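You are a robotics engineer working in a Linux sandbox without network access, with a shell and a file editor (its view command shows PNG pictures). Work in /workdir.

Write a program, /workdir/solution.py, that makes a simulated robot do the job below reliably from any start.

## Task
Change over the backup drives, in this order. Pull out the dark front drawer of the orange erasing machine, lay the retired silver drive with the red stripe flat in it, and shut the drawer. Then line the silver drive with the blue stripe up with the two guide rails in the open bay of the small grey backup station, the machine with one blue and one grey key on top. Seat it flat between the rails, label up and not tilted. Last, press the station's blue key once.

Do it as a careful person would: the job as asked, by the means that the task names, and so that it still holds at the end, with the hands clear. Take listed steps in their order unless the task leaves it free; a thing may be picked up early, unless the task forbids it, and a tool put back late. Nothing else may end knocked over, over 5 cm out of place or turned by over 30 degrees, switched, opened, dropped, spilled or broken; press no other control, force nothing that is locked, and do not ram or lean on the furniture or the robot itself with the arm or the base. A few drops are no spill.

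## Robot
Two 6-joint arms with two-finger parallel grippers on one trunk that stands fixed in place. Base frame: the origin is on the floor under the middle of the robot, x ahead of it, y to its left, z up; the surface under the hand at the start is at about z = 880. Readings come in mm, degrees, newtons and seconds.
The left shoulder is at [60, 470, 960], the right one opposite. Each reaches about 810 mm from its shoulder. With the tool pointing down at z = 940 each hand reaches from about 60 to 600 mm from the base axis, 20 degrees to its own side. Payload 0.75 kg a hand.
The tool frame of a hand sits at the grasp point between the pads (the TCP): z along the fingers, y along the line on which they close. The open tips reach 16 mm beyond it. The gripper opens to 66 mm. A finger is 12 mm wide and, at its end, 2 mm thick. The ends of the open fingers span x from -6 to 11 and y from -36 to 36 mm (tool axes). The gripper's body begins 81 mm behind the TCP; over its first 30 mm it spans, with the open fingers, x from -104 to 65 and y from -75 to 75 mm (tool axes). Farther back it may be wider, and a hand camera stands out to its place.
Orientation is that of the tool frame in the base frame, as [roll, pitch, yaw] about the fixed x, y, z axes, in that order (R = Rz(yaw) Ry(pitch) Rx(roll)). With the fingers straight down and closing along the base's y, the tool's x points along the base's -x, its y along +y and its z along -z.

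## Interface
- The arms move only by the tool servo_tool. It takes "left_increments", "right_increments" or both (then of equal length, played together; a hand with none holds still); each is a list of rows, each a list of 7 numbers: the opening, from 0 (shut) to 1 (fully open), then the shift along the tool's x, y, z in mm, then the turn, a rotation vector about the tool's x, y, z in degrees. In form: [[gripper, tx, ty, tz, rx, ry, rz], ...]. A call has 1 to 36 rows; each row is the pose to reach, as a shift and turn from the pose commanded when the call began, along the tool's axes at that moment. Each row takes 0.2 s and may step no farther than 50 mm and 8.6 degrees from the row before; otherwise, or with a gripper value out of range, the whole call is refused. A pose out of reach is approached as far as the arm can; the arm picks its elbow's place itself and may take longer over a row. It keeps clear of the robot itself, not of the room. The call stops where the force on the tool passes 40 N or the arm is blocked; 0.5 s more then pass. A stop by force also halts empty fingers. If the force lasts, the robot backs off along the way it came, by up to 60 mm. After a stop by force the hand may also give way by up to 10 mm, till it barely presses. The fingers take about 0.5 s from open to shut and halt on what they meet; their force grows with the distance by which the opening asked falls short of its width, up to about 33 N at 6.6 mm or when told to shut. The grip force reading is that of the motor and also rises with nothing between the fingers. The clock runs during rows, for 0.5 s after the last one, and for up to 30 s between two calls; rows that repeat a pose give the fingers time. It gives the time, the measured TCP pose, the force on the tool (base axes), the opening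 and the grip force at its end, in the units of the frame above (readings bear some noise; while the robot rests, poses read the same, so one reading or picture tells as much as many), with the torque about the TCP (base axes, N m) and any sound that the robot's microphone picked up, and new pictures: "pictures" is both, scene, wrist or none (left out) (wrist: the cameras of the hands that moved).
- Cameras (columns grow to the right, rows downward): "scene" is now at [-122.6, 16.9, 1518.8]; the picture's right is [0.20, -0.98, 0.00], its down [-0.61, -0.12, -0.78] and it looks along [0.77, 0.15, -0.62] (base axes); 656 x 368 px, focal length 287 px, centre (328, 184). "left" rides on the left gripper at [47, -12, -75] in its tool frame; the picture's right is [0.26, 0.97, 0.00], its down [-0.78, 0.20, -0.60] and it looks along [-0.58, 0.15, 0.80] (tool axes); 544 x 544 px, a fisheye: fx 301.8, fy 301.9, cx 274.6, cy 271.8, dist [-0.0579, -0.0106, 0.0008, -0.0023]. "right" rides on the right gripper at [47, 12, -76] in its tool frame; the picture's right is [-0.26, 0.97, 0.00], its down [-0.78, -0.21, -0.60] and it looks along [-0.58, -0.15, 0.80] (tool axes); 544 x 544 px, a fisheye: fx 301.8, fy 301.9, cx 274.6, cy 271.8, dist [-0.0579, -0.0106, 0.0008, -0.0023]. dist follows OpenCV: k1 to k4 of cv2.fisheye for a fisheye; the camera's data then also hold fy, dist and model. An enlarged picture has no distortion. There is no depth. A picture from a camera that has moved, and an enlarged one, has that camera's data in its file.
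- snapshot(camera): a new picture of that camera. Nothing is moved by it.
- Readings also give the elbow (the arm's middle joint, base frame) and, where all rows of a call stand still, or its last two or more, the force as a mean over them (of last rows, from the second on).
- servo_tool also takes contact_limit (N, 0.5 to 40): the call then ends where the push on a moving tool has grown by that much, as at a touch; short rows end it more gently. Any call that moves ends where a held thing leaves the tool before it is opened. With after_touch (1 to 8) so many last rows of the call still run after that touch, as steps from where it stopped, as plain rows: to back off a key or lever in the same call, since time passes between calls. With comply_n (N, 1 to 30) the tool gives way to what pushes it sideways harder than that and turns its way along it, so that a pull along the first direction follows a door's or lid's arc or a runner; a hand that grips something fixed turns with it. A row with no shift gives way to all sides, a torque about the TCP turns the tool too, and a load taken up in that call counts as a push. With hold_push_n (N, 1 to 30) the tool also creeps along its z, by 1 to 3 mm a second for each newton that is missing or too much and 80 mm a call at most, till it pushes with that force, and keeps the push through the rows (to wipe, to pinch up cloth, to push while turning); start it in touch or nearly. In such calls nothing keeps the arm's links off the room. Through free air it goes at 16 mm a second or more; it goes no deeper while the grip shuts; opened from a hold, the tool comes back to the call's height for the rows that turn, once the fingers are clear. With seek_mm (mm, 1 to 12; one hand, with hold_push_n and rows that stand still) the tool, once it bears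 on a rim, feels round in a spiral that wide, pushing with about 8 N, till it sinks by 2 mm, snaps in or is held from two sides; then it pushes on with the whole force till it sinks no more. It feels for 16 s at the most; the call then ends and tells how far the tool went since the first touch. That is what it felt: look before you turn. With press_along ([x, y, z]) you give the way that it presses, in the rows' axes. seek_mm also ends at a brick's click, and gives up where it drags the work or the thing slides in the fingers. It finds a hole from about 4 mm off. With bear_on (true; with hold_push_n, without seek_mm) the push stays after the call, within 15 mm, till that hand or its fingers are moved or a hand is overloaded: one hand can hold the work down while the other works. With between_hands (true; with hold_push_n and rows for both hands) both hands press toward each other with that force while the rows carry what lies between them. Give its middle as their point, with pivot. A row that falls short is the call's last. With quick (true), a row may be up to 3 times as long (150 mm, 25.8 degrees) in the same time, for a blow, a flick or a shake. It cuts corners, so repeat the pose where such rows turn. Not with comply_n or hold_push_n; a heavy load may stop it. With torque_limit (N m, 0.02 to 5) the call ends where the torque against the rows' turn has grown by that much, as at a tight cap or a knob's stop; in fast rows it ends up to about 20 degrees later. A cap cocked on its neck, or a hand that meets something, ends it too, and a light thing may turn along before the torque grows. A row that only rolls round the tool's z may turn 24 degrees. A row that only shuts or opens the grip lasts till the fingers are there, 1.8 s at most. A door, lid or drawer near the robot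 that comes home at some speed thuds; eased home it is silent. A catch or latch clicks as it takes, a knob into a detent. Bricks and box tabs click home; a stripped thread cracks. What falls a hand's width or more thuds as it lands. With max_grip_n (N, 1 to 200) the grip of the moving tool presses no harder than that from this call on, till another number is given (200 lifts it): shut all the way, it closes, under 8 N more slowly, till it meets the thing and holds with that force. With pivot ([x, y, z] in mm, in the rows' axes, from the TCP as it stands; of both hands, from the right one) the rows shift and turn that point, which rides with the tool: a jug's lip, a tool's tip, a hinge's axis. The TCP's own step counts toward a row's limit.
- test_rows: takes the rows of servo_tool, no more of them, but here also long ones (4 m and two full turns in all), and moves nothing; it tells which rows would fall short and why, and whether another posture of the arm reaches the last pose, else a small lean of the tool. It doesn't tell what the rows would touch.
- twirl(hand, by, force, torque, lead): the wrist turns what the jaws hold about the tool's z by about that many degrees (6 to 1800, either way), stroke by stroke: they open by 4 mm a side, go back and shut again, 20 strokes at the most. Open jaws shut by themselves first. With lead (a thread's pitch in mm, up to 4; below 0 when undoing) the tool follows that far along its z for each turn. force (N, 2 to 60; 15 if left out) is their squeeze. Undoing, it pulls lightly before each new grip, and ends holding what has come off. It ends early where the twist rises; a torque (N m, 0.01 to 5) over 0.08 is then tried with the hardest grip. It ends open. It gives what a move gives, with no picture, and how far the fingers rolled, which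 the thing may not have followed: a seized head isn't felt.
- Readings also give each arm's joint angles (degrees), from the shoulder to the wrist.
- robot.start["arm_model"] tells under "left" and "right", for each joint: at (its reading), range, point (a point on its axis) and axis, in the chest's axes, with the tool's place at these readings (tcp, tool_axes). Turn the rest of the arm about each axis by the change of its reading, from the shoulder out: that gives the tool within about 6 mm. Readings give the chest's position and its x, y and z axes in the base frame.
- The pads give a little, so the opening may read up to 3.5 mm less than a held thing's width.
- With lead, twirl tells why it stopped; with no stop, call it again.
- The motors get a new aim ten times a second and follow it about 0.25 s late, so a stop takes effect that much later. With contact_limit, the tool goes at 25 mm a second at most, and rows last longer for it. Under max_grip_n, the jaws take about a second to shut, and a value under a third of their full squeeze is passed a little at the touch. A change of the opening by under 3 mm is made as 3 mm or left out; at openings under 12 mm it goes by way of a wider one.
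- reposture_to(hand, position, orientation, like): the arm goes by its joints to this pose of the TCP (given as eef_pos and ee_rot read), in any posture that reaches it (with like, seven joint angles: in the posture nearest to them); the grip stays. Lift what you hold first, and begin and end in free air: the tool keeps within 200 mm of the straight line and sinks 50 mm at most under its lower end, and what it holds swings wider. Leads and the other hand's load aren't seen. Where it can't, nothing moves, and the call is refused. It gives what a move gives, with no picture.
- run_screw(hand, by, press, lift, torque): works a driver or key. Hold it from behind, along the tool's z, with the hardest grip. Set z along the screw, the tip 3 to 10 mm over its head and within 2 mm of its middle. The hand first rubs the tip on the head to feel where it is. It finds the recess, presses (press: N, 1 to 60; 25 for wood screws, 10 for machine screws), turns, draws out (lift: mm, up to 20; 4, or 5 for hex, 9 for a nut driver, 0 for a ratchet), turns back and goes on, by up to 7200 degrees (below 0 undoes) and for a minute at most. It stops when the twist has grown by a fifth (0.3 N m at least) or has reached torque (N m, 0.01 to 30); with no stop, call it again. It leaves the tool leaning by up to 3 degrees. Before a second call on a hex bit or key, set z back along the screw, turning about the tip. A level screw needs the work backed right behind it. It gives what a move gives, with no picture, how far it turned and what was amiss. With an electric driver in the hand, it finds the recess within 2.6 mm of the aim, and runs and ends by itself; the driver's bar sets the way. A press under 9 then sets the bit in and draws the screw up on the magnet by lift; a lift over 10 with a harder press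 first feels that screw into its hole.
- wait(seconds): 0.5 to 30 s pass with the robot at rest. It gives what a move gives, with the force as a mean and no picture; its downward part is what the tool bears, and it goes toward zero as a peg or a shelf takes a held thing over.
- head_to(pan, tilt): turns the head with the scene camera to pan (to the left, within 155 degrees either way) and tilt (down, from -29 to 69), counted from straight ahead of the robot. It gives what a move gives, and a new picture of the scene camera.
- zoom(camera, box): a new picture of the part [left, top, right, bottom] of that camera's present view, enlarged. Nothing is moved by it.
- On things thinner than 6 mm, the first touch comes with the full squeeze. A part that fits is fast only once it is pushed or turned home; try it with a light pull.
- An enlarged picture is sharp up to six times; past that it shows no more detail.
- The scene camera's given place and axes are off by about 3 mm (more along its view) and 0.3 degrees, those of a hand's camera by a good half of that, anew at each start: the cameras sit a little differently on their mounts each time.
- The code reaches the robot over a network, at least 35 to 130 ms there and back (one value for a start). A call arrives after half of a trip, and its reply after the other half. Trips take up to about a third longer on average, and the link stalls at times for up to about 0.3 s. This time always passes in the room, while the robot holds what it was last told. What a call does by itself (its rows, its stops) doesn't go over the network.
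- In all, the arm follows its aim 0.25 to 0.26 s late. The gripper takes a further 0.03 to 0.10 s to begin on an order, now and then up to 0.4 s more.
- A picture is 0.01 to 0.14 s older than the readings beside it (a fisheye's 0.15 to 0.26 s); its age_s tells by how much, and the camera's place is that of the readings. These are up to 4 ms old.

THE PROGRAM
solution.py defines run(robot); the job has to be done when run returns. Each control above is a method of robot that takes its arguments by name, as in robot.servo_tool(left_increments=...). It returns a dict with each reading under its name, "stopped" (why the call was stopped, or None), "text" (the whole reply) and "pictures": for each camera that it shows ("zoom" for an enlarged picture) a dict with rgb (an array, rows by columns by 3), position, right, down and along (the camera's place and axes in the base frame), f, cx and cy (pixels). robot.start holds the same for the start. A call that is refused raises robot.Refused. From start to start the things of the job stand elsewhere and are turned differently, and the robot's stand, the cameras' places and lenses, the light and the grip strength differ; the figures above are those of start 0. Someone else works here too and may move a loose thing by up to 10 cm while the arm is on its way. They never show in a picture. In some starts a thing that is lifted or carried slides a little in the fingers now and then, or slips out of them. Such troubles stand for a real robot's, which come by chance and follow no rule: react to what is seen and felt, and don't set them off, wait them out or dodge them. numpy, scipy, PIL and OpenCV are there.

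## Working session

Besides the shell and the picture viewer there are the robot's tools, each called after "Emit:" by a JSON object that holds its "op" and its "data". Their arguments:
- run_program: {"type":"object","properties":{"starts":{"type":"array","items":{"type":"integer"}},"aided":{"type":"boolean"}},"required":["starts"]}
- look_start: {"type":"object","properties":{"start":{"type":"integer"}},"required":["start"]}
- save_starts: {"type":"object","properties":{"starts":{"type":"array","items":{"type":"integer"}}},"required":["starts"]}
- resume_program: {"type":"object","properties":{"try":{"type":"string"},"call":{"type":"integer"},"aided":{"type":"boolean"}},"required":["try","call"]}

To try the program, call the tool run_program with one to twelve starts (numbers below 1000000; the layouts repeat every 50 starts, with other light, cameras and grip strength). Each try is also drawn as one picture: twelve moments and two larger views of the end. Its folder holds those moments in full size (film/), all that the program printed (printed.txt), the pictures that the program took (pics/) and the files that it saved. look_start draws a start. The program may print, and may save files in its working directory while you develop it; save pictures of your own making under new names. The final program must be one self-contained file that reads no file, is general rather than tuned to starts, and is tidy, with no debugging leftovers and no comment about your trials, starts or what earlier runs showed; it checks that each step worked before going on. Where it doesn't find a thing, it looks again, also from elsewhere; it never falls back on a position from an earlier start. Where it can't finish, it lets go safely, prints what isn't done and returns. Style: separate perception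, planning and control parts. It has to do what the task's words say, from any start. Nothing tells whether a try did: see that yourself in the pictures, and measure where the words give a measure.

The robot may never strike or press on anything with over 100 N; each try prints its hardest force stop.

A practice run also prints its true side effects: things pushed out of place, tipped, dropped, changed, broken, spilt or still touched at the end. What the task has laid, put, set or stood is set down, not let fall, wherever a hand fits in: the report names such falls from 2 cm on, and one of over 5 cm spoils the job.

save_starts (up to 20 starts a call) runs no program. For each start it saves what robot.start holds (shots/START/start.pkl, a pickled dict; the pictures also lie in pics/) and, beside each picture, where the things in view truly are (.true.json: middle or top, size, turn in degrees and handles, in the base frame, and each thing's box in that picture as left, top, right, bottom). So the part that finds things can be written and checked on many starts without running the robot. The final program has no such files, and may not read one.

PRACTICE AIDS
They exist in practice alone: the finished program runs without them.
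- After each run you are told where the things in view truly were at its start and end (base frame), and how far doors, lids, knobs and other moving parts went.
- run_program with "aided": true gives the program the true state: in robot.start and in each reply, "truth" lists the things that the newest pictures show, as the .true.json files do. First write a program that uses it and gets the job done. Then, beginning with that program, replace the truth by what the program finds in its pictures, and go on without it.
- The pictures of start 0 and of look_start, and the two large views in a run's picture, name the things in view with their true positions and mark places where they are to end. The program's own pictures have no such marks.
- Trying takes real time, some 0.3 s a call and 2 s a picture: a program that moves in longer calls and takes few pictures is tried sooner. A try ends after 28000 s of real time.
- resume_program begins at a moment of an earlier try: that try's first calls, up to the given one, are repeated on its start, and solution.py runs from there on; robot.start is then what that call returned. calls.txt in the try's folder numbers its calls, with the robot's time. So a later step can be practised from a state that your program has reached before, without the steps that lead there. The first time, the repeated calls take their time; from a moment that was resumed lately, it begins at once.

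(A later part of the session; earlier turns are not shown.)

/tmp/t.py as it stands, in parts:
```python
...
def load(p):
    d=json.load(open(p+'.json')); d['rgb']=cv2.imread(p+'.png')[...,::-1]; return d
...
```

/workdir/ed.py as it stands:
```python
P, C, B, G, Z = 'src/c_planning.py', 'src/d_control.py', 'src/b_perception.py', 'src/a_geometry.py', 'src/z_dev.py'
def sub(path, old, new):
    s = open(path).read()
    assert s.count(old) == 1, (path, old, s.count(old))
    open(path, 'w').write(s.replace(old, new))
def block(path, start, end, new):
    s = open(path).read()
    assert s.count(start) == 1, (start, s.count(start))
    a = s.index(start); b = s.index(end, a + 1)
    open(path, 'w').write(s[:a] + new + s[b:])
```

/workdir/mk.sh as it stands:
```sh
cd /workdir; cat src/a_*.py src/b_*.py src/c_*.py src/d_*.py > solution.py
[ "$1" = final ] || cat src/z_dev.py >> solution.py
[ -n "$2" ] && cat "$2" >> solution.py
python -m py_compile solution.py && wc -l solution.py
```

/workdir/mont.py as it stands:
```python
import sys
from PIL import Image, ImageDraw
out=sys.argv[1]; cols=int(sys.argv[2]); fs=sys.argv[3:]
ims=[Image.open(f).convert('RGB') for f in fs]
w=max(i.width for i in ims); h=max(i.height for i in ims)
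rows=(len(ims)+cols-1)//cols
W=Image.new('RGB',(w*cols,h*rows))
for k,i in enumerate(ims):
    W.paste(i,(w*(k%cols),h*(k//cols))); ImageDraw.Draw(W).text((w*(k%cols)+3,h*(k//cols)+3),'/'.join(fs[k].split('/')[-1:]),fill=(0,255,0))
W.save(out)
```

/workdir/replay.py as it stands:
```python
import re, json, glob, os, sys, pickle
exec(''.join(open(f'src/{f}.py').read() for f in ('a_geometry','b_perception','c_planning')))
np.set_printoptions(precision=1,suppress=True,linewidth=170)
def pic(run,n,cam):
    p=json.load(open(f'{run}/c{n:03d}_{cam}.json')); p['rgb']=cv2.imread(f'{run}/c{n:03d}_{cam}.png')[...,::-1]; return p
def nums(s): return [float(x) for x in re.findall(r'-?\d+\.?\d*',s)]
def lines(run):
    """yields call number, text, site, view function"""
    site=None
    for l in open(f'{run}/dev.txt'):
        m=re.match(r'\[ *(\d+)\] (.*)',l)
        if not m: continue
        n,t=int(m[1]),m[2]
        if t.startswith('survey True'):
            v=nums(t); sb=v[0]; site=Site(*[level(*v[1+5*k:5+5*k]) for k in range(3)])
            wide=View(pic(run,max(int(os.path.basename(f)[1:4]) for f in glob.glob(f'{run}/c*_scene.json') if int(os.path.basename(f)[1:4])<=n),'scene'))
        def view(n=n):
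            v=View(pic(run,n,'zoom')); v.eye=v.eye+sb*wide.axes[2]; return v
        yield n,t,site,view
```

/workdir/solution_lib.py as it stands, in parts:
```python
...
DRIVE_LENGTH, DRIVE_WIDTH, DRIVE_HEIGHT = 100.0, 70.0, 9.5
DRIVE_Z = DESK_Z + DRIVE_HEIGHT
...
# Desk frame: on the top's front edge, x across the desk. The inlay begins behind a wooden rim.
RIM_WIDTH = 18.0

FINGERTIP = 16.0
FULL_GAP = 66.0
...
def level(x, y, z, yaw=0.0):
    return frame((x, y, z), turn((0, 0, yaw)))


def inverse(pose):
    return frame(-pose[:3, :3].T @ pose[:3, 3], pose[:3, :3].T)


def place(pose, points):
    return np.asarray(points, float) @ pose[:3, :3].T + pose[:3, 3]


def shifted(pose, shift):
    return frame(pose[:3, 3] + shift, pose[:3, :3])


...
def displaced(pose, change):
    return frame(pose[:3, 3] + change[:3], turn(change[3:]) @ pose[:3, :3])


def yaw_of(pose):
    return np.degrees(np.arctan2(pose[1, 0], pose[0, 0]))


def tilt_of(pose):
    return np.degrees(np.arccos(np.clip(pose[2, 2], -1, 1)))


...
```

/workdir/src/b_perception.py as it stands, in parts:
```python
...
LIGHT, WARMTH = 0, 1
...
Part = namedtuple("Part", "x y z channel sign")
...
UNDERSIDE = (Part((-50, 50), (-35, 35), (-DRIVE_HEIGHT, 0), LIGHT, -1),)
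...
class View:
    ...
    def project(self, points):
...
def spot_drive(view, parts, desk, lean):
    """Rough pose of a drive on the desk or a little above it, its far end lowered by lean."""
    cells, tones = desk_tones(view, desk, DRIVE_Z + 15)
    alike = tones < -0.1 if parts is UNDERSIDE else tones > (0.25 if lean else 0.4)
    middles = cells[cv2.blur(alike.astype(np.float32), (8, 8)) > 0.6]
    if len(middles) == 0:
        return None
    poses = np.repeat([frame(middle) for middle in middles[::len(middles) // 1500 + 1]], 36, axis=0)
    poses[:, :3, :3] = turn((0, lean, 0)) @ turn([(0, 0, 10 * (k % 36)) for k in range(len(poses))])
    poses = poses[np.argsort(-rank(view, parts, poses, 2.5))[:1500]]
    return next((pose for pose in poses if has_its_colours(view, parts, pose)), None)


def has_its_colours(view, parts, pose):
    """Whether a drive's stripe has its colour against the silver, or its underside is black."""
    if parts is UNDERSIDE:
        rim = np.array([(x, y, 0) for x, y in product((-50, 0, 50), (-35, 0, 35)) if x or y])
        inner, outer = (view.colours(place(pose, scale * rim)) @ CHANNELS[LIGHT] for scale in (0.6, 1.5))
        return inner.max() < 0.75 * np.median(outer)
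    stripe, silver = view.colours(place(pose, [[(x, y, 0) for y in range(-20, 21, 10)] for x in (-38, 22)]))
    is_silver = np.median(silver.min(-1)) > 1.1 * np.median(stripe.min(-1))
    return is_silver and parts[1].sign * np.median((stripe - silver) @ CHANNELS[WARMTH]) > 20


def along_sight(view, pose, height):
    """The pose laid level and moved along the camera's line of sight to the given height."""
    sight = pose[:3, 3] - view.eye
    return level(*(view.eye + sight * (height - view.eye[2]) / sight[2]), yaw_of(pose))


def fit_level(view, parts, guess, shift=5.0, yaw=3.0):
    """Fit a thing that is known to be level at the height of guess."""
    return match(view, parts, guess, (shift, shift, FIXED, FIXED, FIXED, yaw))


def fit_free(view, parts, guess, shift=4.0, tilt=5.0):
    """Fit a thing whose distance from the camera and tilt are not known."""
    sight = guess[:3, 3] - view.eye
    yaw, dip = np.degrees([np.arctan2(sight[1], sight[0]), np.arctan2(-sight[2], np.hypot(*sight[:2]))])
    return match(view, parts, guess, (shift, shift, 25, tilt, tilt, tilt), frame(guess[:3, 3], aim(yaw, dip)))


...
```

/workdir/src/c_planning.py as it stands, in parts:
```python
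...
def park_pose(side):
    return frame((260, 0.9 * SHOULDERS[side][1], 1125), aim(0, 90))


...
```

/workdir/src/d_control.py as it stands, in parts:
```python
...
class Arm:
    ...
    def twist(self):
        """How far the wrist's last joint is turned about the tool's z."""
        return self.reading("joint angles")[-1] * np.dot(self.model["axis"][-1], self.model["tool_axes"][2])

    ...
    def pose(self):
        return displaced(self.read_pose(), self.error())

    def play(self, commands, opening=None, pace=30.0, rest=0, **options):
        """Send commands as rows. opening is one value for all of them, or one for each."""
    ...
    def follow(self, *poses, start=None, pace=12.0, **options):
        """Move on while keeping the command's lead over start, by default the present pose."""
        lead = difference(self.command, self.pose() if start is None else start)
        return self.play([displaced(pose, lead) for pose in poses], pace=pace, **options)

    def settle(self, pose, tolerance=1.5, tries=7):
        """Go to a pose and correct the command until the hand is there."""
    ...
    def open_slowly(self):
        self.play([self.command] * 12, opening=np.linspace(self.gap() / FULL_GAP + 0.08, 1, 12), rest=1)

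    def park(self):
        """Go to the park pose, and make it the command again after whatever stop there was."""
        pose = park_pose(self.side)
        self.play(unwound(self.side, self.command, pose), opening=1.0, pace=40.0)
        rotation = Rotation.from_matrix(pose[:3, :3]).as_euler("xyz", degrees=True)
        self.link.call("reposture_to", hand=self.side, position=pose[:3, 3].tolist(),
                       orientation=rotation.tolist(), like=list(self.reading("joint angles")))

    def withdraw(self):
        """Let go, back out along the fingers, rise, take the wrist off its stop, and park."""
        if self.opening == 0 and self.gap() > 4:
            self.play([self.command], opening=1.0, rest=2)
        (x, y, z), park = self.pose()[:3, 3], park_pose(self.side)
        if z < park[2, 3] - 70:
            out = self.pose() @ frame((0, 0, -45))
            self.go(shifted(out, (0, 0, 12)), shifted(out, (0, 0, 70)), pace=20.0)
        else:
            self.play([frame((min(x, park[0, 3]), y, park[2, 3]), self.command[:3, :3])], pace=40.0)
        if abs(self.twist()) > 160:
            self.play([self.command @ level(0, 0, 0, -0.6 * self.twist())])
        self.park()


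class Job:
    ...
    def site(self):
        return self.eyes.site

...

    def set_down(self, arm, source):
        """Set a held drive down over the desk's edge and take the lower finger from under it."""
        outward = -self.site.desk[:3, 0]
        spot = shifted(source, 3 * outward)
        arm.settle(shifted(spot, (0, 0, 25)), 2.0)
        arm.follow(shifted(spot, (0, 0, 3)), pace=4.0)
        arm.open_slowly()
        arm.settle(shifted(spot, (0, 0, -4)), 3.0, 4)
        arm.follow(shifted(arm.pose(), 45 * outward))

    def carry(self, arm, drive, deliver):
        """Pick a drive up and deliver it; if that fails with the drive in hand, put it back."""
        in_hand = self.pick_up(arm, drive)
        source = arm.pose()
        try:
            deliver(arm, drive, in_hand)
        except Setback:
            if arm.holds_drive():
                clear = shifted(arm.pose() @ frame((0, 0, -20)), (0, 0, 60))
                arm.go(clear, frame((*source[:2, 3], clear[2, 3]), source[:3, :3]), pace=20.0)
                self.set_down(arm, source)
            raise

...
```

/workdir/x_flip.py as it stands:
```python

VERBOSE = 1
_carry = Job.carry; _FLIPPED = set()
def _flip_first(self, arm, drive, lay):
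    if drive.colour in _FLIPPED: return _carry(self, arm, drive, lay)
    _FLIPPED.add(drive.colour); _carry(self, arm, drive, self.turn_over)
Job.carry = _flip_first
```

```bash
cd /workdir && python - <<'EOF'
import pickle
for d,s,nm in (('024_start104','right','retired drive'),('024_start67','left','weekly backup drive')):
  L=[x for x in pickle.load(open(f'runs/{d}/log.pkl','rb')) if x[1]=='servo_tool']
  i=[j for j,x in enumerate(L) if 'out of reach' in x[3]['text']][0]
  print(d)
  for n,name,k,r in L[i-12:i+4]:
    print(n, r[s+'_eef_pos'], r[s+'_ee_rot'], r[s+'_joint angles'], r[s+'_finger_gap'], [(t['centre'],t['tilt']) for t in r.get('truth',[]) if t['name']==nm], [l[58:230] for l in r['text'].split('\n') if 'reach' in l])
EOF
grep -e '== ' -e SETB -e 'drive .*yaw' -e picked  runs/024_start67/dev.txt | cut -c1-150 | head -40
```

```text
024_start104
102 [135.8, 26.8, 905.2] [-105.2, -0.3, -76.1] [103.9, 39.6, 0.0, 91.1, -78.3, 80.3, 39.4] 65.7 [([227.0, 24.0, 885.0], 180)] []
103 [158.4, 30.5, 902.8] [-105.0, -0.3, -75.5] [101.1, 39.5, 0.0, 92.1, -80.8, 77.7, 39.8] 65.7 [([227.0, 24.0, 885.0], 180)] []
104 [174.7, 32.4, 901.9] [-105.2, -0.5, -75.7] [99.0, 39.5, 0.0, 92.2, -81.8, 76.1, 39.4] 65.7 [([227.0, 24.0, 885.0], 180)] []
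105 [174.9, 33.3, 901.8] [-105.3, -1.6, -75.3] [99.0, 39.6, 0.0, 92.0, -81.8, 76.1, 38.1] 65.7 [([227.0, 24.0, 885.0], 180)] []
106 [175.0, 33.6, 901.8] [-105.2, -1.5, -75.4] [99.0, 39.7, 0.0, 91.9, -81.8, 76.1, 38.2] 65.7 [([227.0, 24.0, 885.0], 180)] []
107 [179.1, 34.4, 897.0] [-105.0, -1.3, -75.5] [98.4, 40.4, 0.0, 91.7, -82.4, 75.9, 39.0] 9.8 [([239.0, 26.0, 891.0], 173)] []
108 [180.2, 36.2, 942.9] [105.7, -11.3, 100.4] [98.3, 35.3, 0.0, 90.3, -80.3, 76.9, -134.5] 8.8 [([238.0, 29.0, 931.0], 21)] []
109 [176.1, 35.1, 940.6] [105.1, -14.3, 100.7] [98.9, 35.3, 0.0, 91.5, -81.5, 76.9, -130.2] 8.8 [([234.0, 29.0, 929.0], 22)] []
110 [176.0, 33.8, 926.9] [104.9, -12.5, 100.9] [98.9, 36.8, 0.0, 91.8, -81.7, 76.8, -130.2] 8.8 [([234.0, 27.0, 916.0], 21)] []
111 [175.6, 34.7, 923.7] [105.1, -12.4, 101.2] [98.9, 37.1, 0.0, 91.8, -81.9, 76.5, -129.9] 8.8 [([234.0, 28.0, 913.0], 21)] []
112 [175.2, 36.1, 906.4] [104.2, -11.4, 101.8] [99.0, 39.7, 0.0, 91.6, -83.1, 76.7, -128.4] 9.3 [([234.0, 29.0, 900.0], 15)] []
113 [179.6, 34.5, 913.7] [103.3, -11.9, 100.8] [98.6, 39.4, 0.0, 91.3, -83.3, 77.8, -128.4] 63.4 [([234.0, 31.0, 888.0], 4)] []
114 [179.8, 34.9, 913.2] [103.5, -12.8, 100.6] [98.6, 39.4, 0.0, 91.3, -83.2, 77.6, -127.5] 62.5 [([234.0, 32.0, 888.0], 4)] [" row 2 (row 2: the arm would meet the robot's body; short by 7.0 mm and 1.0 degrees)"]
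115 [133.6, 29.1, 944.5] [106.3, -9.7, 101.4] [104.0, 34.9, 0.0, 90.2, -76.9, 80.7, -136.0] 66.0 [([231.0, 31.0, 885.0], 0)] []
116 [170.5, -96.9, 997.2] [128.3, 11.1, 111.8] [97.4, 2.7, 0.0, 114.7, -57.4, 69.5, -174.7] 66.0 [([231.0, 31.0, 885.0], 0)] [' row 5 (row 5: joint 6 at its end (1 is at the shoulder); short by 4.0 mm and 1.0 degrees)']
117 [160.5, -102.7, 1003.8] [128.4, 11.5, 112.0] [99.2, 1.5, 0.0, 114.9, -56.6, 71.5, -175.1] 66.0 [([231.0, 31.0, 885.0], 0)] [' row 2 (row 2: joint 6 at its end (1 is at the shoulder); short by 18.0 mm and 0.0 degrees)']
024_start67
290 [173.7, 260.0, 910.3] [102.4, -7.0, 82.5] [112.9, 12.2, 0.0, 151.4, -70.3, 82.9, 67.0] 65.5 [([223.0, 264.0, 885.0], 0)] []
291 [193.9, 258.4, 908.7] [102.6, -7.7, 82.1] [107.5, 12.0, 0.0, 152.7, -75.8, 80.9, 66.9] 65.5 [([223.0, 264.0, 885.0], 0)] []
292 [195.0, 259.1, 909.3] [102.8, -7.8, 82.3] [107.1, 11.6, 0.0, 152.8, -75.8, 80.8, 66.4] 65.5 [([223.0, 264.0, 885.0], 0)] []
293 [194.9, 258.7, 910.2] [102.8, -7.2, 82.3] [107.2, 11.3, 0.0, 152.8, -75.8, 80.8, 66.7] 65.5 [([223.0, 264.0, 885.0], 0)] []
294 [193.5, 257.8, 910.7] [102.8, -6.6, 82.7] [107.5, 11.3, 0.0, 152.3, -75.2, 81.1, 66.9] 65.5 [([223.0, 264.0, 885.0], 0)] []
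295 [192.9, 257.2, 912.1] [102.5, -6.3, 82.8] [107.6, 11.3, 0.0, 152.2, -75.2, 81.4, 67.1] 9.4 [([227.0, 264.0, 895.0], 11)] []
296 [192.5, 257.1, 969.3] [-102.7, -8.3, -93.9] [107.7, -4.1, 0.0, 150.8, -73.3, 85.9, -114.1] 9.0 [([226.0, 257.0, 949.0], 158)] []
297 [190.3, 256.6, 945.9] [-102.3, -8.3, -93.5] [108.2, 2.5, 0.0, 151.2, -73.2, 84.7, -107.2] 9.0 [([224.0, 258.0, 926.0], 159)] []
298 [189.7, 258.2, 938.6] [-102.3, -7.5, -93.7] [108.5, 4.3, 0.0, 151.6, -73.2, 84.1, -105.9] 9.0 [([223.0, 260.0, 919.0], 159)] []
299 [189.3, 256.7, 919.0] [-101.7, -6.8, -94.4] [108.6, 10.3, 0.0, 151.9, -74.3, 82.8, -100.7] 9.0 [([224.0, 260.0, 902.0], 163)] []
300 [188.9, 255.8, 916.2] [-102.3, -6.4, -94.7] [108.6, 10.4, 0.0, 151.9, -74.4, 82.1, -101.0] 65.9 [([219.0, 257.0, 885.0], 178)] []
301 [189.0, 254.9, 913.1] [-101.9, -5.5, -95.3] [108.6, 11.7, 0.0, 151.9, -75.0, 82.1, -100.7] 65.9 [([218.0, 257.0, 885.0], 175)] []
302 [189.0, 254.9, 912.8] [-101.9, -5.5, -95.3] [108.6, 11.7, 0.0, 151.9, -75.0, 82.0, -100.7] 65.9 [([218.0, 257.0, 885.0], 174)] ["row 1 (row 1: the arm would meet the robot's body; short by 6.0 mm and 2.0 degrees)"]
303 [149.8, 267.7, 984.4] [-101.9, -6.4, -93.8] [119.6, -5.4, 0.0, 148.2, -63.4, 94.7, -117.0] 65.9 [([175.0, 257.0, 866.0], 144)] []
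304 [179.2, 315.8, 1020.3] [-125.2, 14.8, -106.2] [108.6, -38.1, 0.0, 147.8, -54.1, 89.0, -174.7] 65.9 [([175.0, 257.0, 866.0], 145)] ['row 5 (row 5: joint 6 at its end (1 is at the shoulder); short by 3.0 mm and 1.0 degrees)']
305 [142.5, 319.7, 1072.9] [-125.3, 14.5, -106.1] [121.8, -38.5, 0.0, 137.5, -50.8, 105.5, -175.1] 65.9 [([174.0, 257.0, 866.0], 145)] ['row 4 (row 4: joint 6 at its end (1 is at the shoulder); short by 6.0 mm and 0.0 degrees)']
[ 13] drive red  [292.5 136.1 889.5] yaw 150.9 tilt 0.0 q 1.00 1.00 true [294.0, 135.0, 885.0] 151 0 inset 92.4
[ 26] drive red  [290.  135.7 889.5] yaw 175.7 tilt 0.0 q 1.00 1.00 true [292.0, 135.0, 885.0] 176 0 inset 89.9
[ 39] drive red  [226.3  70.  889.5] yaw 175.4 tilt 0.0 q 1.00 1.00 true [228.0, 69.0, 885.0] 175 0 inset 26.4
[ 39] == pull_drawer
[ 58] drive red  [226.3  70.  889.5] yaw 175.4 tilt 0.0 q 1.00 1.00 true [228.0, 69.0, 885.0] 175 0 inset 26.4
[ 69] picked 9.0
[ 69] == turn_over
[ 70] == set_down
[111] drive red UNDER [224.4  75.4 889.5] yaw -4.6 tilt 0.0 q 0.61 0.61 true [225.0, 74.0, 885.0] -5 180 inset 24.4
[123] picked 9.0
[123] == turn_over
[124] == set_down
[143] drive red  [223.5  79.4 889.5] yaw 174.0 tilt 0.0 q 1.00 1.00 true [225.0, 78.0, 885.0] 174 0 inset 23.5
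[143] == push_drawer
[162] drive red  [223.5  79.4 889.5] yaw 174.0 tilt 0.0 q 1.00 1.00 true [225.0, 78.0, 885.0] 174 0 inset 23.5
[175] drive red  [225.8  68.7 889.5] yaw 174.1 tilt 0.0 q 1.00 1.00 true [227.0, 68.0, 885.0] 174 0 inset 25.9
[175] == pull_drawer
[195] drive red  [225.8  68.7 889.5] yaw 174.0 tilt 0.0 q 1.00 1.00 true [227.0, 68.0, 885.0] 174 0 inset 25.9
[204] picked 9.0
[204] == lay_in_tray
[226] drive red  [419.9 -46.2 929.5] yaw -178.3 tilt 0.0 q 1.00 1.00 true [424.0, -48.0, 924.0] -178 0 [-43.2   2.   49.5] yaw -178.1 tilt 0.0
[227] == push_drawer
[247] drive blue  [331.6 266.5 889.5] yaw -127.9 tilt 0.0 q 0.92 0.92 true [333.0, 265.0, 885.0] -128 0 inset 131.2
[259] drive blue  [335.6 268.  889.5] yaw -66.0 tilt 0.0 q 0.99 0.99 true [337.0, 267.0, 885.0] -66 0 inset 135.2
[271] drive blue  [335.4 267.7 889.5] yaw -4.6 tilt 0.0 q 0.88 0.88 true [337.0, 266.0, 885.0] -4 0 inset 135.0
[283] drive blue  [221.8 265.7 889.5] yaw -4.7 tilt 0.0 q 0.91 0.91 true [223.0, 264.0, 885.0] -5 0 inset 21.3
[295] picked 9.4
[295] == turn_over
[296] == set_down
[302] SETBACK the left arm fell short: out of reach
[304] SETBACK the left arm fell short: out of reach
[305] SETBACK the left arm fell short: out of reach
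[306] SETBACK the left arm fell short: out of reach
[307] SETBACK the left arm fell short: out of reach
[308] SETBACK the left arm fell short: out of reach
[309] SETBACK the left arm fell short: out of reach
[310] SETBACK the left arm fell short: out of reach
```

```bash
cd /workdir && cat > e_7.py <<'EOF'
from ed import *
sub(C, '''        if abs(self.twist()) > 160:
            self.play([self.command @ level(0, 0, 0, -0.6 * self.twist())])
''', '')
sub(C, '''        (x, y, z), park = self.pose()[:3, 3], park_pose(self.side)
''', '''        if abs(self.twist()) > 160:
            self.play([self.command @ level(0, 0, 0, -0.6 * self.twist())])
        (x, y, z), park = self.pose()[:3, 3], park_pose(self.side)
''')
sub(C, '''"""Let go, back out along the fingers, rise, take the wrist off its stop, and park."""''', '''"""Let go, take the wrist off its stop, back out along the fingers, rise, and park."""''')
block(C, "    def set_down(", "    def carry(", '''    def set_down(self, arm, source):
        """Set a held drive down over the desk's edge and take the lower finger from under it."""
        inward, sideways = self.site.desk[:3, :2].T
        spot = displaced(source, np.r_[2 * inward, 11 * sideways])
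        arm.settle(shifted(spot, (0, 0, 42)), 2.0)
        arm.follow(shifted(spot, (0, 0, 16)), pace=4.0)
        arm.open_slowly()
        arm.settle(shifted(spot, (0, 0, -1)), 3.0, 4)
        arm.follow(shifted(arm.pose(), -45 * inward))

''')
EOF
python e_7.py && sh mk.sh dev x_flip.py
```

```text
1381 solution.py
```

Emit:
{"op": "run_program", "data": {"starts": [104,67], "aided": true}}

```text
start 104: the program ran to its end; ended at 1191 s after 872 calls; force stops 0; side effects: none; picture: runs/025_start104/film.png
truly, at the start (base frame, mm): degausser tray middle [506.0, -150.0, 928.0], slid to 0.0 (shut 0.0, open 145.0); retired drive middle [283.0, 19.0, 885.0], turned 101.0 degrees; weekly backup drive middle [330.0, 130.0, 885.0], turned -68.0 degrees; backup station bay top [577.0, 150.0, 920.0], turned -90.0 degrees; backup station backup key middle [665.0, 178.0, 968.0], slid to -0.0 (shut 0.0, open 2.0); drive crusher lever middle [506.0, -520.0, 1241.0], turned to -0.0 degrees (shut 0.0, open 52.0); degausser power switch middle [459.0, -49.0, 938.0], slid to 0.0 (shut 0.0, open 12.0); voice recorder middle [305.0, 360.0, 889.0], turned -76.0 degrees; drive crusher ram middle [540.0, -520.0, 972.0], slid to 0.0 (shut 0.0, open 30.0); degausser erase key middle [462.0, -220.0, 1015.0], slid to -0.0 (shut 0.0, open 2.0); microfiche drawer middle [392.0, 71.0, 740.0], slid to 0.0 (shut 0.0, open 343.0); backup station middle [595.0, 150.0, 922.0], turned -90.0 degrees; backup station verify key middle [665.0, 122.0, 968.0], slid to -0.0 (shut 0.0, open 2.0)
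truly, at the end (base frame, mm): degausser tray middle [506.0, -150.0, 928.0], slid to -0.0 (shut 0.0, open 145.0); weekly backup drive middle [578.0, 149.0, 925.0], turned 90.0 degrees; backup station bay top [577.0, 150.0, 920.0], turned -90.0 degrees; backup station backup key middle [665.0, 178.0, 968.0], slid to -0.0 (shut 0.0, open 2.0); voice recorder middle [305.0, 360.0, 889.0], turned -76.0 degrees; dictation cassette middle [275.0, 550.0, 884.0], turned -102.0 degrees; drive crusher lever middle [506.0, -520.0, 1241.0], turned to -0.0 degrees (shut 0.0, open 52.0); dictation deck erase key middle [490.0, 495.0, 928.0], slid to -0.0 (shut 0.0, open 2.0); degausser erase key middle [462.0, -220.0, 1015.0], slid to -0.0 (shut 0.0, open 2.0); dictation deck stop key middle [490.0, 545.0, 928.0], slid to -0.0 (shut 0.0, open 2.0); drive crusher ram middle [540.0, -520.0, 972.0], slid to 0.0 (shut 0.0, open 30.0); dictation cassette middle [305.0, 660.0, 884.0], turned -81.0 degrees; dictation deck rewind key middle [490.0, 645.0, 928.0], slid to -0.0 (shut 0.0, open 2.0); dictation deck middle [565.0, 570.0, 909.0], turned -90.0 degrees; index d drawer middle [404.0, 447.0, 742.0], slid to 0.0 (shut 0.0, open 343.0); dictation deck cassette lid middle [582.0, 620.0, 936.0], turned to -0.0 degrees (shut 0.0, open 95.0)
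truly, parts that move: degausser tray slides from 0 (shut) to 145 (open) mm: 0 at the start, 0 to 145 on the way, -0 at the end; backup station backup key slides from 0 (shut) to 2 (open) mm: -0 at the start, -0 to 2 on the way, -0 at the end; drive crusher lever turns from 0 (shut) to 52 (open) degrees: -0 at the start, -0 to -0 on the way, -0 at the end; degausser power switch slides from 0 (shut) to 12 (open) mm: 0 at the start, 0 to 0 on the way, 0 at the end; drive crusher ram slides from 0 (shut) to 30 (open) mm: 0 at the start, 0 to 0 on the way, 0 at the end; degausser erase key slides from 0 (shut) to 2 (open) mm: -0 at the start, -0 to -0 on the way, -0 at the end; microfiche drawer slides from 0 (shut) to 343 (open) mm: 0 at the start, 0 to 0 on the way, 0 at the end; backup station verify key slides from 0 (shut) to 2 (open) mm: -0 at the start, -0 to -0 on the way, -0 at the end
Setback: the red drive is not in sight, so the drawer was moved in case it hides it
Setback: the red drive is not in sight, so the drawer was moved in case it hides it
Setback: the blue drive is not in sight
Done.

start 67: the program ran to its end; ended at 636 s after 433 calls; force stops 0; side effects: none; picture: runs/025_start67/film.png
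truly, at the start (base frame, mm): degausser tray middle [506.0, -50.0, 928.0], slid to 0.0 (shut 0.0, open 145.0); retired drive middle [294.0, 135.0, 885.0], turned -119.0 degrees; weekly backup drive middle [333.0, 265.0, 885.0], turned -38.0 degrees; backup station bay top [577.0, 250.0, 920.0], turned -90.0 degrees; backup station backup key middle [665.0, 278.0, 968.0], slid to -0.0 (shut 0.0, open 2.0); drive crusher lever middle [506.0, -420.0, 1241.0], turned to -0.0 degrees (shut 0.0, open 52.0); voice recorder middle [305.0, 460.0, 889.0], turned -76.0 degrees; drive crusher ram middle [540.0, -420.0, 972.0], slid to 0.0 (shut 0.0, open 30.0); degausser power switch middle [459.0, 51.0, 938.0], slid to 0.0 (shut 0.0, open 12.0); backup station middle [595.0, 250.0, 922.0], turned -90.0 degrees; backup station verify key middle [665.0, 222.0, 968.0], slid to -0.0 (shut 0.0, open 2.0); microfiche drawer middle [392.0, 170.0, 740.0], slid to 0.0 (shut 0.0, open 343.0); degausser erase key middle [462.0, -120.0, 1015.0], slid to -0.0 (shut 0.0, open 2.0); dictation deck erase key middle [490.0, 595.0, 928.0], slid to -0.0 (shut 0.0, open 2.0); recorder charger middle [601.0, 450.0, 900.0], turned -90.0 degrees; dictation cassette middle [275.0, 650.0, 884.0], turned -102.0 degrees
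truly, at the end (base frame, mm): degausser tray middle [506.0, -50.0, 928.0], slid to -0.0 (shut 0.0, open 145.0); weekly backup drive middle [578.0, 248.0, 925.0], turned 90.0 degrees; backup station bay top [577.0, 250.0, 920.0], turned -90.0 degrees; backup station backup key middle [665.0, 278.0, 968.0], slid to -0.0 (shut 0.0, open 2.0); voice recorder middle [305.0, 460.0, 889.0], turned -76.0 degrees; drive crusher lever middle [506.0, -420.0, 1241.0], turned to -0.0 degrees (shut 0.0, open 52.0); drive crusher ram middle [540.0, -420.0, 972.0], slid to 0.0 (shut 0.0, open 30.0); dictation cassette middle [275.0, 650.0, 884.0], turned -102.0 degrees; dictation deck stop key middle [490.0, 645.0, 928.0], slid to -0.0 (shut 0.0, open 2.0); degausser erase key middle [462.0, -120.0, 1015.0], slid to -0.0 (shut 0.0, open 2.0); dictation deck play key middle [490.0, 695.0, 928.0], slid to -0.0 (shut 0.0, open 2.0); dictation cassette middle [305.0, 760.0, 884.0], turned -81.0 degrees; recorder charger middle [601.0, 450.0, 900.0], turned -90.0 degrees; index d drawer middle [404.0, 547.0, 742.0], slid to 0.0 (shut 0.0, open 343.0); backup station middle [595.0, 250.0, 922.0], turned -90.0 degrees; dictation deck middle [565.0, 670.0, 909.0], turned -90.0 degrees
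truly, parts that move: degausser tray slides from 0 (shut) to 145 (open) mm: 0 at the start, 0 to 145 on the way, -0 at the end; backup station backup key slides from 0 (shut) to 2 (open) mm: -0 at the start, -0 to 1.7 on the way, -0 at the end; drive crusher lever turns from 0 (shut) to 52 (open) degrees: -0 at the start, -0 to -0 on the way, -0 at the end; drive crusher ram slides from 0 (shut) to 30 (open) mm: 0 at the start, 0 to 0 on the way, 0 at the end; degausser power switch slides from 0 (shut) to 12 (open) mm: 0 at the start, 0 to 0 on the way, 0 at the end; backup station verify key slides from 0 (shut) to 2 (open) mm: -0 at the start, -0 to -0 on the way, -0 at the end; microfiche drawer slides from 0 (shut) to 343 (open) mm: 0 at the start, 0 to 0 on the way, 0 at the end; degausser erase key slides from 0 (shut) to 2 (open) mm: -0 at the start, -0 to -0 on the way, -0 at the end
Done.
```

```bash
cd /workdir && for d in 025_start104 025_start67; do echo $d; grep -e '== ' -e SETB -e 'drive .*yaw' -e 'UNDER None' -e picked -e press runs/$d/dev.txt | cut -c1-135 ; done
```

```text
025_start104
[ 13] drive red  [283.3  19.6 889.5] yaw 10.8 tilt 0.0 q 0.92 0.92 true [283.0, 19.0, 885.0] 11 0 inset 81.8
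[ 26] drive red  [226.7  19.4 889.5] yaw 11.1 tilt 0.0 q 0.88 0.88 true [226.0, 19.0, 885.0] 11 0 inset 25.1
[ 26] == pull_drawer
[ 45] drive red  [226.7  19.4 889.5] yaw 11.0 tilt 0.0 q 0.88 0.88 true [226.0, 19.0, 885.0] 11 0 inset 25.1
[ 52] picked 9.2
[ 52] == turn_over
[ 53] == set_down
[ 97] drive red UNDER [237.2  26.1 889.5] yaw 13.5 tilt 0.0 q 0.67 0.67 true [236.0, 25.0, 885.0] -167 180 inset 35.7
[ 97] == push_drawer
[142] drive red UNDER [239.9  26.1 885.2] yaw 13.8 tilt 2.0 q 0.65 0.65 true [236.0, 25.0, 885.0] -167 180 inset 38.4
[183] drive red UNDER None q 0.63 0.63 true [262.0, 24.0, 885.0] -166 180 None
[183] == pull_drawer
[233] drive red UNDER [263.3  25.  889.5] yaw 13.6 tilt 0.0 q 0.70 0.70 true [262.0, 24.0, 885.0] -166 180 inset 62.0
[233] == push_drawer
[278] drive red UNDER [263.4  25.  889.5] yaw -166.4 tilt 0.0 q 0.73 0.73 true [262.0, 24.0, 885.0] -166 180 inset 62.0
[319] drive red UNDER None q 0.71 0.71 true [268.0, 28.0, 885.0] -179 180 None
[319] == pull_drawer
[369] drive red UNDER [267.4  31.3 889.5] yaw -1.0 tilt 0.0 q 0.74 0.74 true [268.0, 28.0, 885.0] -179 180 inset 66.2
[369] == push_drawer
[412] drive red UNDER [267.5  31.2 889.5] yaw -1.0 tilt 0.0 q 0.71 0.71 true [268.0, 28.0, 885.0] -179 180 inset 66.2
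[453] drive red UNDER [231.1  19.5 885.5] yaw 179.3 tilt 6.2 q 0.74 0.74 true [225.0, 19.0, 885.0] 179 180 inset 29.5
[494] drive red UNDER [263.9  17.7 889.5] yaw -0.5 tilt 0.0 q 0.71 0.71 true [263.0, 17.0, 885.0] 179 180 inset 62.5
[535] drive red UNDER [225.5  19.6 889.5] yaw 179.6 tilt 0.0 q 0.71 0.71 true [224.0, 19.0, 885.0] 179 180 inset 23.8
[546] picked 8.8
[546] == turn_over
[547] == set_down
[562] drive red  [231.9  20.7 889.5] yaw -1.3 tilt 0.0 q 0.87 0.87 true [232.0, 20.0, 885.0] -1 0 inset 30.3
[575] drive red  [226.6  19.2 889.5] yaw -1.3 tilt 0.0 q 0.88 0.88 true [226.0, 19.0, 885.0] -1 0 inset 25.0
[575] == pull_drawer
[598] drive red  [226.6  19.2 889.5] yaw -1.3 tilt 0.0 q 0.87 0.87 true [226.0, 19.0, 885.0] -1 0 inset 25.0
[609] picked 8.8
[609] == lay_in_tray
[632] drive red  [ 424.1 -142.8  929.5] yaw 0.2 tilt 0.0 q 0.82 0.82 true [425.0, -144.0, 924.0] 0 0 [-41.6   5.4  49.5] yaw 0.1 tilt 0
[633] == push_drawer
[651] drive blue  [329.6 130.4 889.5] yaw -158.1 tilt 0.0 q 1.00 1.00 true [330.0, 130.0, 885.0] -158 0 inset 128.3
[663] drive blue  [335.7 132.4 889.5] yaw -77.9 tilt 0.0 q 0.98 0.98 true [336.0, 132.0, 885.0] -78 0 inset 134.3
[675] drive blue  [334.  134.4 889.5] yaw -1.9 tilt 0.0 q 0.89 0.89 true [334.0, 134.0, 885.0] -2 0 inset 132.6
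[687] drive blue  [224.  136.3 889.5] yaw -1.4 tilt 0.0 q 0.88 0.88 true [224.0, 136.0, 885.0] -2 0 inset 22.7
[698] picked 8.8
[698] == turn_over
[699] == set_down
[738] drive blue UNDER None q 0.64 0.64 true [225.0, 132.0, 885.0] 178 180 None
[768] drive blue UNDER [226.1 131.7 889.5] yaw 178.7 tilt 0.0 q 0.60 0.60 true [225.0, 132.0, 885.0] 178 180 inset 24.8
[778] picked 8.8
[778] == turn_over
[779] == set_down
[790] drive blue  [227.1 126.9 889.5] yaw -2.2 tilt 0.0 q 0.86 0.86 true [227.0, 127.0, 885.0] -2 0 inset 25.8
[800] picked 8.8
[800] == lay_in_bay
[836] drive blue  [514.5 149.9 929.5] yaw -0.3 tilt 0.0 q 0.85 0.85 true [515.0, 149.0, 925.0] 0 0 [-60.5  -1.1   9.5] yaw -0.5 tilt 0.
[849] drive blue  [577.1 149.7 929.5] yaw 0.4 tilt 0.0 q 0.87 0.87 true [578.0, 149.0, 925.0] 0 0 [ 2.  -1.4  9.5] yaw 0.2 tilt 0.0
[849] == press_key
[866] press True [ 0.3 -0.3 -0.3 -0.8 -1.4 -0.2] F [4.4, -0.9, 8.3]
[871] == press_key
025_start67
[ 13] drive red  [292.4 136.1 889.5] yaw 150.9 tilt 0.0 q 1.00 1.00 true [294.0, 135.0, 885.0] 151 0 inset 92.3
[ 26] drive red  [290.2 135.6 889.5] yaw 176.8 tilt 0.0 q 1.00 1.00 true [292.0, 134.0, 885.0] 177 0 inset 90.1
[ 41] drive red  [225.4  68.7 889.5] yaw 176.4 tilt 0.0 q 1.00 1.00 true [227.0, 68.0, 885.0] 176 0 inset 25.5
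[ 41] == pull_drawer
[ 60] drive red  [225.4  68.7 889.5] yaw 176.4 tilt 0.0 q 0.99 0.99 true [227.0, 68.0, 885.0] 176 0 inset 25.5
[ 71] picked 9.0
[ 71] == turn_over
[ 72] == set_down
[112] drive red UNDER [226.7  68.4 889.5] yaw 173.9 tilt 0.0 q 0.66 0.66 true [227.0, 67.0, 885.0] -6 180 inset 26.7
[124] picked 9.0
[124] == turn_over
[125] == set_down
[140] drive red  [230.9  74.2 889.5] yaw 173.0 tilt 0.0 q 1.00 1.00 true [232.0, 73.0, 885.0] 173 0 inset 30.9
[140] == push_drawer
[159] drive red  [230.9  74.2 889.5] yaw 173.0 tilt 0.0 q 1.00 1.00 true [232.0, 73.0, 885.0] 173 0 inset 30.9
[172] drive red  [225.6  71.1 889.5] yaw 172.8 tilt 0.0 q 1.00 1.00 true [227.0, 70.0, 885.0] 173 0 inset 25.6
[172] == pull_drawer
[191] drive red  [225.6  71.1 889.5] yaw 172.9 tilt 0.0 q 1.00 1.00 true [227.0, 70.0, 885.0] 173 0 inset 25.6
[202] picked 9.0
[202] == lay_in_tray
[223] drive red  [419.6 -47.2 929.5] yaw -178.3 tilt 0.0 q 1.00 1.00 true [423.0, -49.0, 924.0] -178 0 [-43.5   1.1  49.5] yaw -178.1 t
[224] == push_drawer
[245] drive blue  [331.6 266.5 889.5] yaw -127.9 tilt 0.0 q 0.92 0.92 true [333.0, 265.0, 885.0] -128 0 inset 131.2
[257] drive blue  [334.7 267.3 889.5] yaw -65.4 tilt 0.0 q 0.99 0.99 true [336.0, 266.0, 885.0] -65 0 inset 134.2
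[269] drive blue  [334.5 267.2 889.5] yaw -5.3 tilt 0.0 q 0.88 0.88 true [336.0, 266.0, 885.0] -5 0 inset 134.0
[281] drive blue  [221.2 266.1 889.5] yaw -5.0 tilt 0.0 q 0.94 0.94 true [222.0, 265.0, 885.0] -5 0 inset 20.7
[290] picked 9.4
[290] == turn_over
[291] == set_down
[333] drive blue UNDER [221.7 263.4 889.5] yaw 177.8 tilt 0.0 q 0.72 0.72 true [222.0, 262.0, 885.0] 178 180 inset 21.1
[343] picked 9.7
[343] == turn_over
[344] == set_down
[358] drive blue  [222.8 253.  889.5] yaw -1.6 tilt 0.0 q 0.93 0.93 true [224.0, 252.0, 885.0] -1 0 inset 22.3
[369] picked 9.4
[369] == lay_in_bay
[400] drive blue  [512.5 252.6 929.5] yaw -2.0 tilt 0.0 q 0.87 0.87 true [514.0, 252.0, 925.0] -2 0 [-61.    1.1   9.5] yaw -1.9 tilt 0
[412] drive blue  [575.6 249.2 929.5] yaw -0.1 tilt 0.0 q 0.89 0.89 true [578.0, 248.0, 925.0] 0 0 [ 2.1 -2.2  9.5] yaw 0.0 tilt 0.0
[412] == press_key
[427] press True [ 0.8 -0.7  0.8 -0.  -1.1  0.1] F [5.3, -1.8, 8.3]
[432] == press_key
```

```bash
cd /workdir && python mont.py tmp/m1.png 2 runs/025_start104/c097_zoom.png runs/025_start104/c183_zoom.png runs/025_start104/c453_zoom.png runs/025_start104/c738_zoom.png runs/025_start67/c112_zoom.png runs/025_start104/c319_zoom.png
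```

```text
(no output)
```

View /workdir/tmp/m1.png

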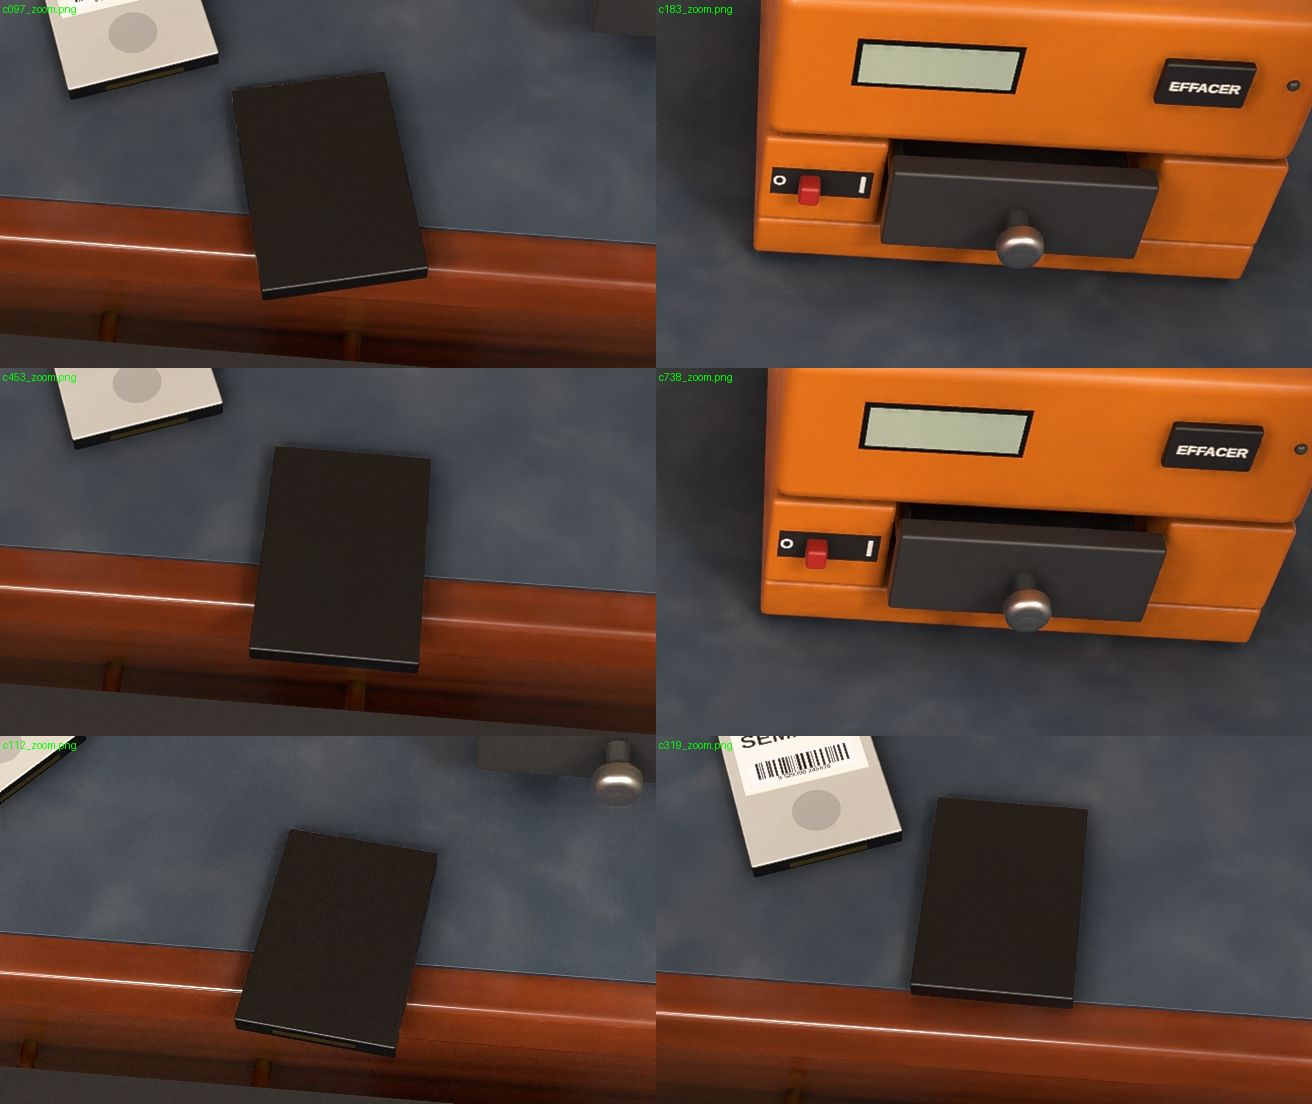

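```bash
cd /workdir && python - <<'EOF'
from ed import *
sub(B, """    alike = tones < -0.1 if parts is UNDERSIDE else tones > (0.25 if lean else 0.4)
""", """    if parts is UNDERSIDE:
        alike = (tones < -0.1) & (place(inverse(desk), cells)[..., 0] < FREE_DEPTH)
    else:
        alike = tones > (0.25 if lean else 0.4)
""")
sub(G, "RIM_WIDTH = 18.0\n", "RIM_WIDTH = 18.0\nFREE_DEPTH = 235.0  # in front of the machines\n")
EOF
cat > t_under.py <<'EOF'
from replay import *
import replay
class E(Eyes):
    def overview(s,d): return s.o
    def close_up(s,*a): return s.v
models={'box':(Part((-50, 50), (-35, 35), (-DRIVE_HEIGHT, 0), LIGHT, -1),),'face':(Part((-50, 50), (-35, 35), (0, 0), LIGHT, -1),),'half':(Part((-50, 50), (-35, 35), (-1, 0), LIGHT, -1),)}
for run in ('025_start104','025_start67','023_start104','024_start67'):
    for n,t,site,view in lines('runs/'+run):
        if 'UNDER' not in t: continue
        tr=nums(t.split('true')[1])
        if tr[2]<880: continue
        e=E(None); e.site=site; e.o=view(n-1); e.v=view(n)
        g=spot_drive(e.o,UNDERSIDE,site.desk,0)
        s=f'{run} {n} true {tr[:2]} {tr[3]} guess {g[:2,3]} {yaw_of(g):.0f}'
        if np.all((e.v.project(g[:3,3])>50)&(e.v.project(g[:3,3])<(600,320))):
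            for k,m in models.items():
                f=fit_free(e.v,m,g); l=fit_level(e.v,m,along_sight(e.v,f.pose,DRIVE_Z),2,1)
                s+=f'\n      {k}: free q{f.quality:.2f} z{f.pose[2,3]:.0f} t{tilt_of(f.pose):.0f} level q{l.quality:.2f} {l.pose[:2,3]-tr[:2]}'
        print(s)
EOF
python t_under.py
```

```text
025_start104 97 true [236.0, 25.0] -167.0 guess [227.6  28. ] 10
      box: free q0.84 z885 t2 level q0.67 [1.2 1.1]
      face: free q0.88 z890 t3 level q0.82 [1.5 1.4]
      half: free q0.84 z891 t5 level q0.84 [2.  1.4]
025_start104 142 true [236.0, 25.0] -167.0 guess [227.5  24. ] 10
      box: free q0.86 z885 t2 level q0.65 [1.2 1.1]
      face: free q0.87 z891 t6 level q0.85 [1.6 1.4]
      half: free q0.85 z891 t5 level q0.86 [2.  1.4]
025_start104 183 true [262.0, 24.0] -166.0 guess [251.5  24.2] 10
025_start104 233 true [262.0, 24.0] -166.0 guess [251.4  20.1] 20
      box: free q0.94 z885 t1 level q0.70 [1.3 1. ]
      face: free q0.91 z892 t3 level q0.85 [1.7 1.3]
      half: free q0.91 z891 t3 level q0.90 [2.2 1.4]
025_start104 278 true [262.0, 24.0] -166.0 guess [251.5  28.1] 10
      box: free q0.93 z885 t1 level q0.73 [1.4 1. ]
      face: free q0.93 z891 t3 level q0.82 [1.8 1.3]
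      half: free q0.91 z890 t3 level q0.87 [2.3 1.4]
025_start104 319 true [268.0, 28.0] -179.0 guess [255.3  32.1] 0
      box: free q0.98 z886 t1 level q0.74 [-0.6  3.2]
      face: free q0.98 z887 t4 level q0.76 [-0.2  3.2]
      half: free q0.97 z887 t4 level q0.88 [0.4 3.2]
025_start104 369 true [268.0, 28.0] -179.0 guess [255.2  32.1] 0
      box: free q0.99 z886 t1 level q0.74 [-0.6  3.3]
      face: free q0.96 z887 t4 level q0.74 [-0.3  3.3]
      half: free q0.96 z888 t3 level q0.85 [0.3 3.2]
025_start104 412 true [268.0, 28.0] -179.0 guess [255.3  32.1] 0
      box: free q0.97 z886 t1 level q0.71 [-0.5  3.2]
      face: free q0.94 z887 t4 level q0.69 [-0.2  3.2]
      half: free q0.95 z887 t4 level q0.83 [0.4 3.2]
025_start104 453 true [225.0, 19.0] 179.0 guess [215.6  20. ] 0
      box: free q0.97 z886 t1 level q0.74 [1.  0.4]
      face: free q0.98 z886 t1 level q0.75 [1.4 0.4]
      half: free q0.99 z886 t2 level q0.82 [2.  0.4]
025_start104 494 true [263.0, 17.0] 179.0 guess [251.4  20.1] 0
      box: free q0.85 z926 t7 level q0.71 [0.9 0.7]
      face: free q0.96 z886 t4 level q0.74 [1.2 0.7]
      half: free q0.93 z886 t4 level q0.77 [1.8 0.7]
025_start104 535 true [224.0, 19.0] 179.0 guess [223.7  20. ] 180
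      box: free q0.97 z885 t1 level q0.71 [1.5 0.6]
      face: free q0.98 z886 t1 level q0.71 [1.8 0.6]
      half: free q0.97 z886 t2 level q0.84 [2.4 0.6]
025_start104 738 true [225.0, 132.0] 178.0 guess [219.3 128.1] 180
025_start104 768 true [225.0, 132.0] 178.0 guess [219.5 128. ] 180
      box: free q0.92 z884 t1 level q0.60 [ 1.1 -0.3]
      face: free q0.89 z895 t3 level q0.56 [ 1.5 -0.6]
      half: free q0.88 z893 t3 level q0.59 [ 2.1 -0.6]
025_start67 112 true [227.0, 67.0] -6.0 guess [221.9  64. ] 170
      box: free q0.97 z884 t0 level q0.65 [-0.2  1.4]
      face: free q0.93 z894 t3 level q0.71 [0.2 1. ]
      half: free q0.93 z893 t3 level q0.78 [0.7 1. ]
025_start67 333 true [222.0, 262.0] 178.0 guess [214.7 255.9] 180
      box: free q0.99 z884 t0 level q0.72 [-0.3  1.4]
      face: free q0.98 z903 t5 level q0.49 [ 0.1 -1.9]
      half: free q0.97 z900 t5 level q0.59 [ 0.7 -1.5]
023_start104 95 true [228.0, 25.0] -169.0 guess [223.7  24. ] -170
      box: free q0.93 z886 t1 level q0.72 [1.2 0.4]
      face: free q0.93 z888 t2 level q0.84 [1.5 0.6]
      half: free q0.93 z887 t2 level q0.87 [2.  0.7]
024_start67 111 true [225.0, 74.0] -5.0 guess [221.9  72. ] 180
      box: free q0.89 z883 t6 level q0.62 [-0.6  1.4]
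      face: free q0.94 z890 t2 level q0.69 [-0.1  1.2]
      half: free q0.93 z889 t2 level q0.78 [0.5 1.1]
```

```bash
cd /workdir && sed -i "s/^models=.*/models={str(k):(Part((-a, a), (-b, b), (-h, 0), LIGHT, -1),) for k in ((49.75,34.75,9.5),(49.75,34.75,8.8),(49.6,34.7,9.0)) for a,b,h in [k]}/" t_under.py && python t_under.py | awk '/free/{print $1,$2,$3,$5,$6,$7,$9}' | sort | awk '{k=$1$2$3; a[k]=a[k]" "$5$6"/"$7} END{for(k in a) print k, a[k]}'
```

```text
(49.75,34.75,8.8):  z930t7/q0.97 z890t2/q0.80 z890t1/q0.76 z888t6/q0.89 z889t1/q0.89 z890t1/q0.83 z890t1/q0.87 z890t1/q0.88 z889t0/q0.94 z890t1/q0.96 z890t6/q0.94 z890t1/q0.95 z890t1/q0.97 z890t1/q0.99 z891t1/q0.97
(49.75,34.75,9.5):  z930t7/q0.78 z889t2/q0.74 z888t6/q0.72 z889t1/q0.71 z890t1/q0.75 z888t1/q0.72 z890t1/q0.75 z889t1/q0.77 z888t1/q0.75 z890t1/q0.76 z890t1/q0.77 z890t1/q0.78 z890t1/q0.78 z888t1/q0.94 z891t1/q0.78
(49.6,34.7,9.0):  z931t7/q0.99 z890t2/q0.88 z890t1/q0.86 z889t6/q0.93 z889t0/q0.92 z891t1/q0.89 z890t1/q0.91 z891t1/q0.90 z889t0/q0.96 z891t1/q0.98 z891t6/q0.97 z892t1/q0.99 z890t0/q1.00 z891t1/q0.96 z891t1/q0.99
```

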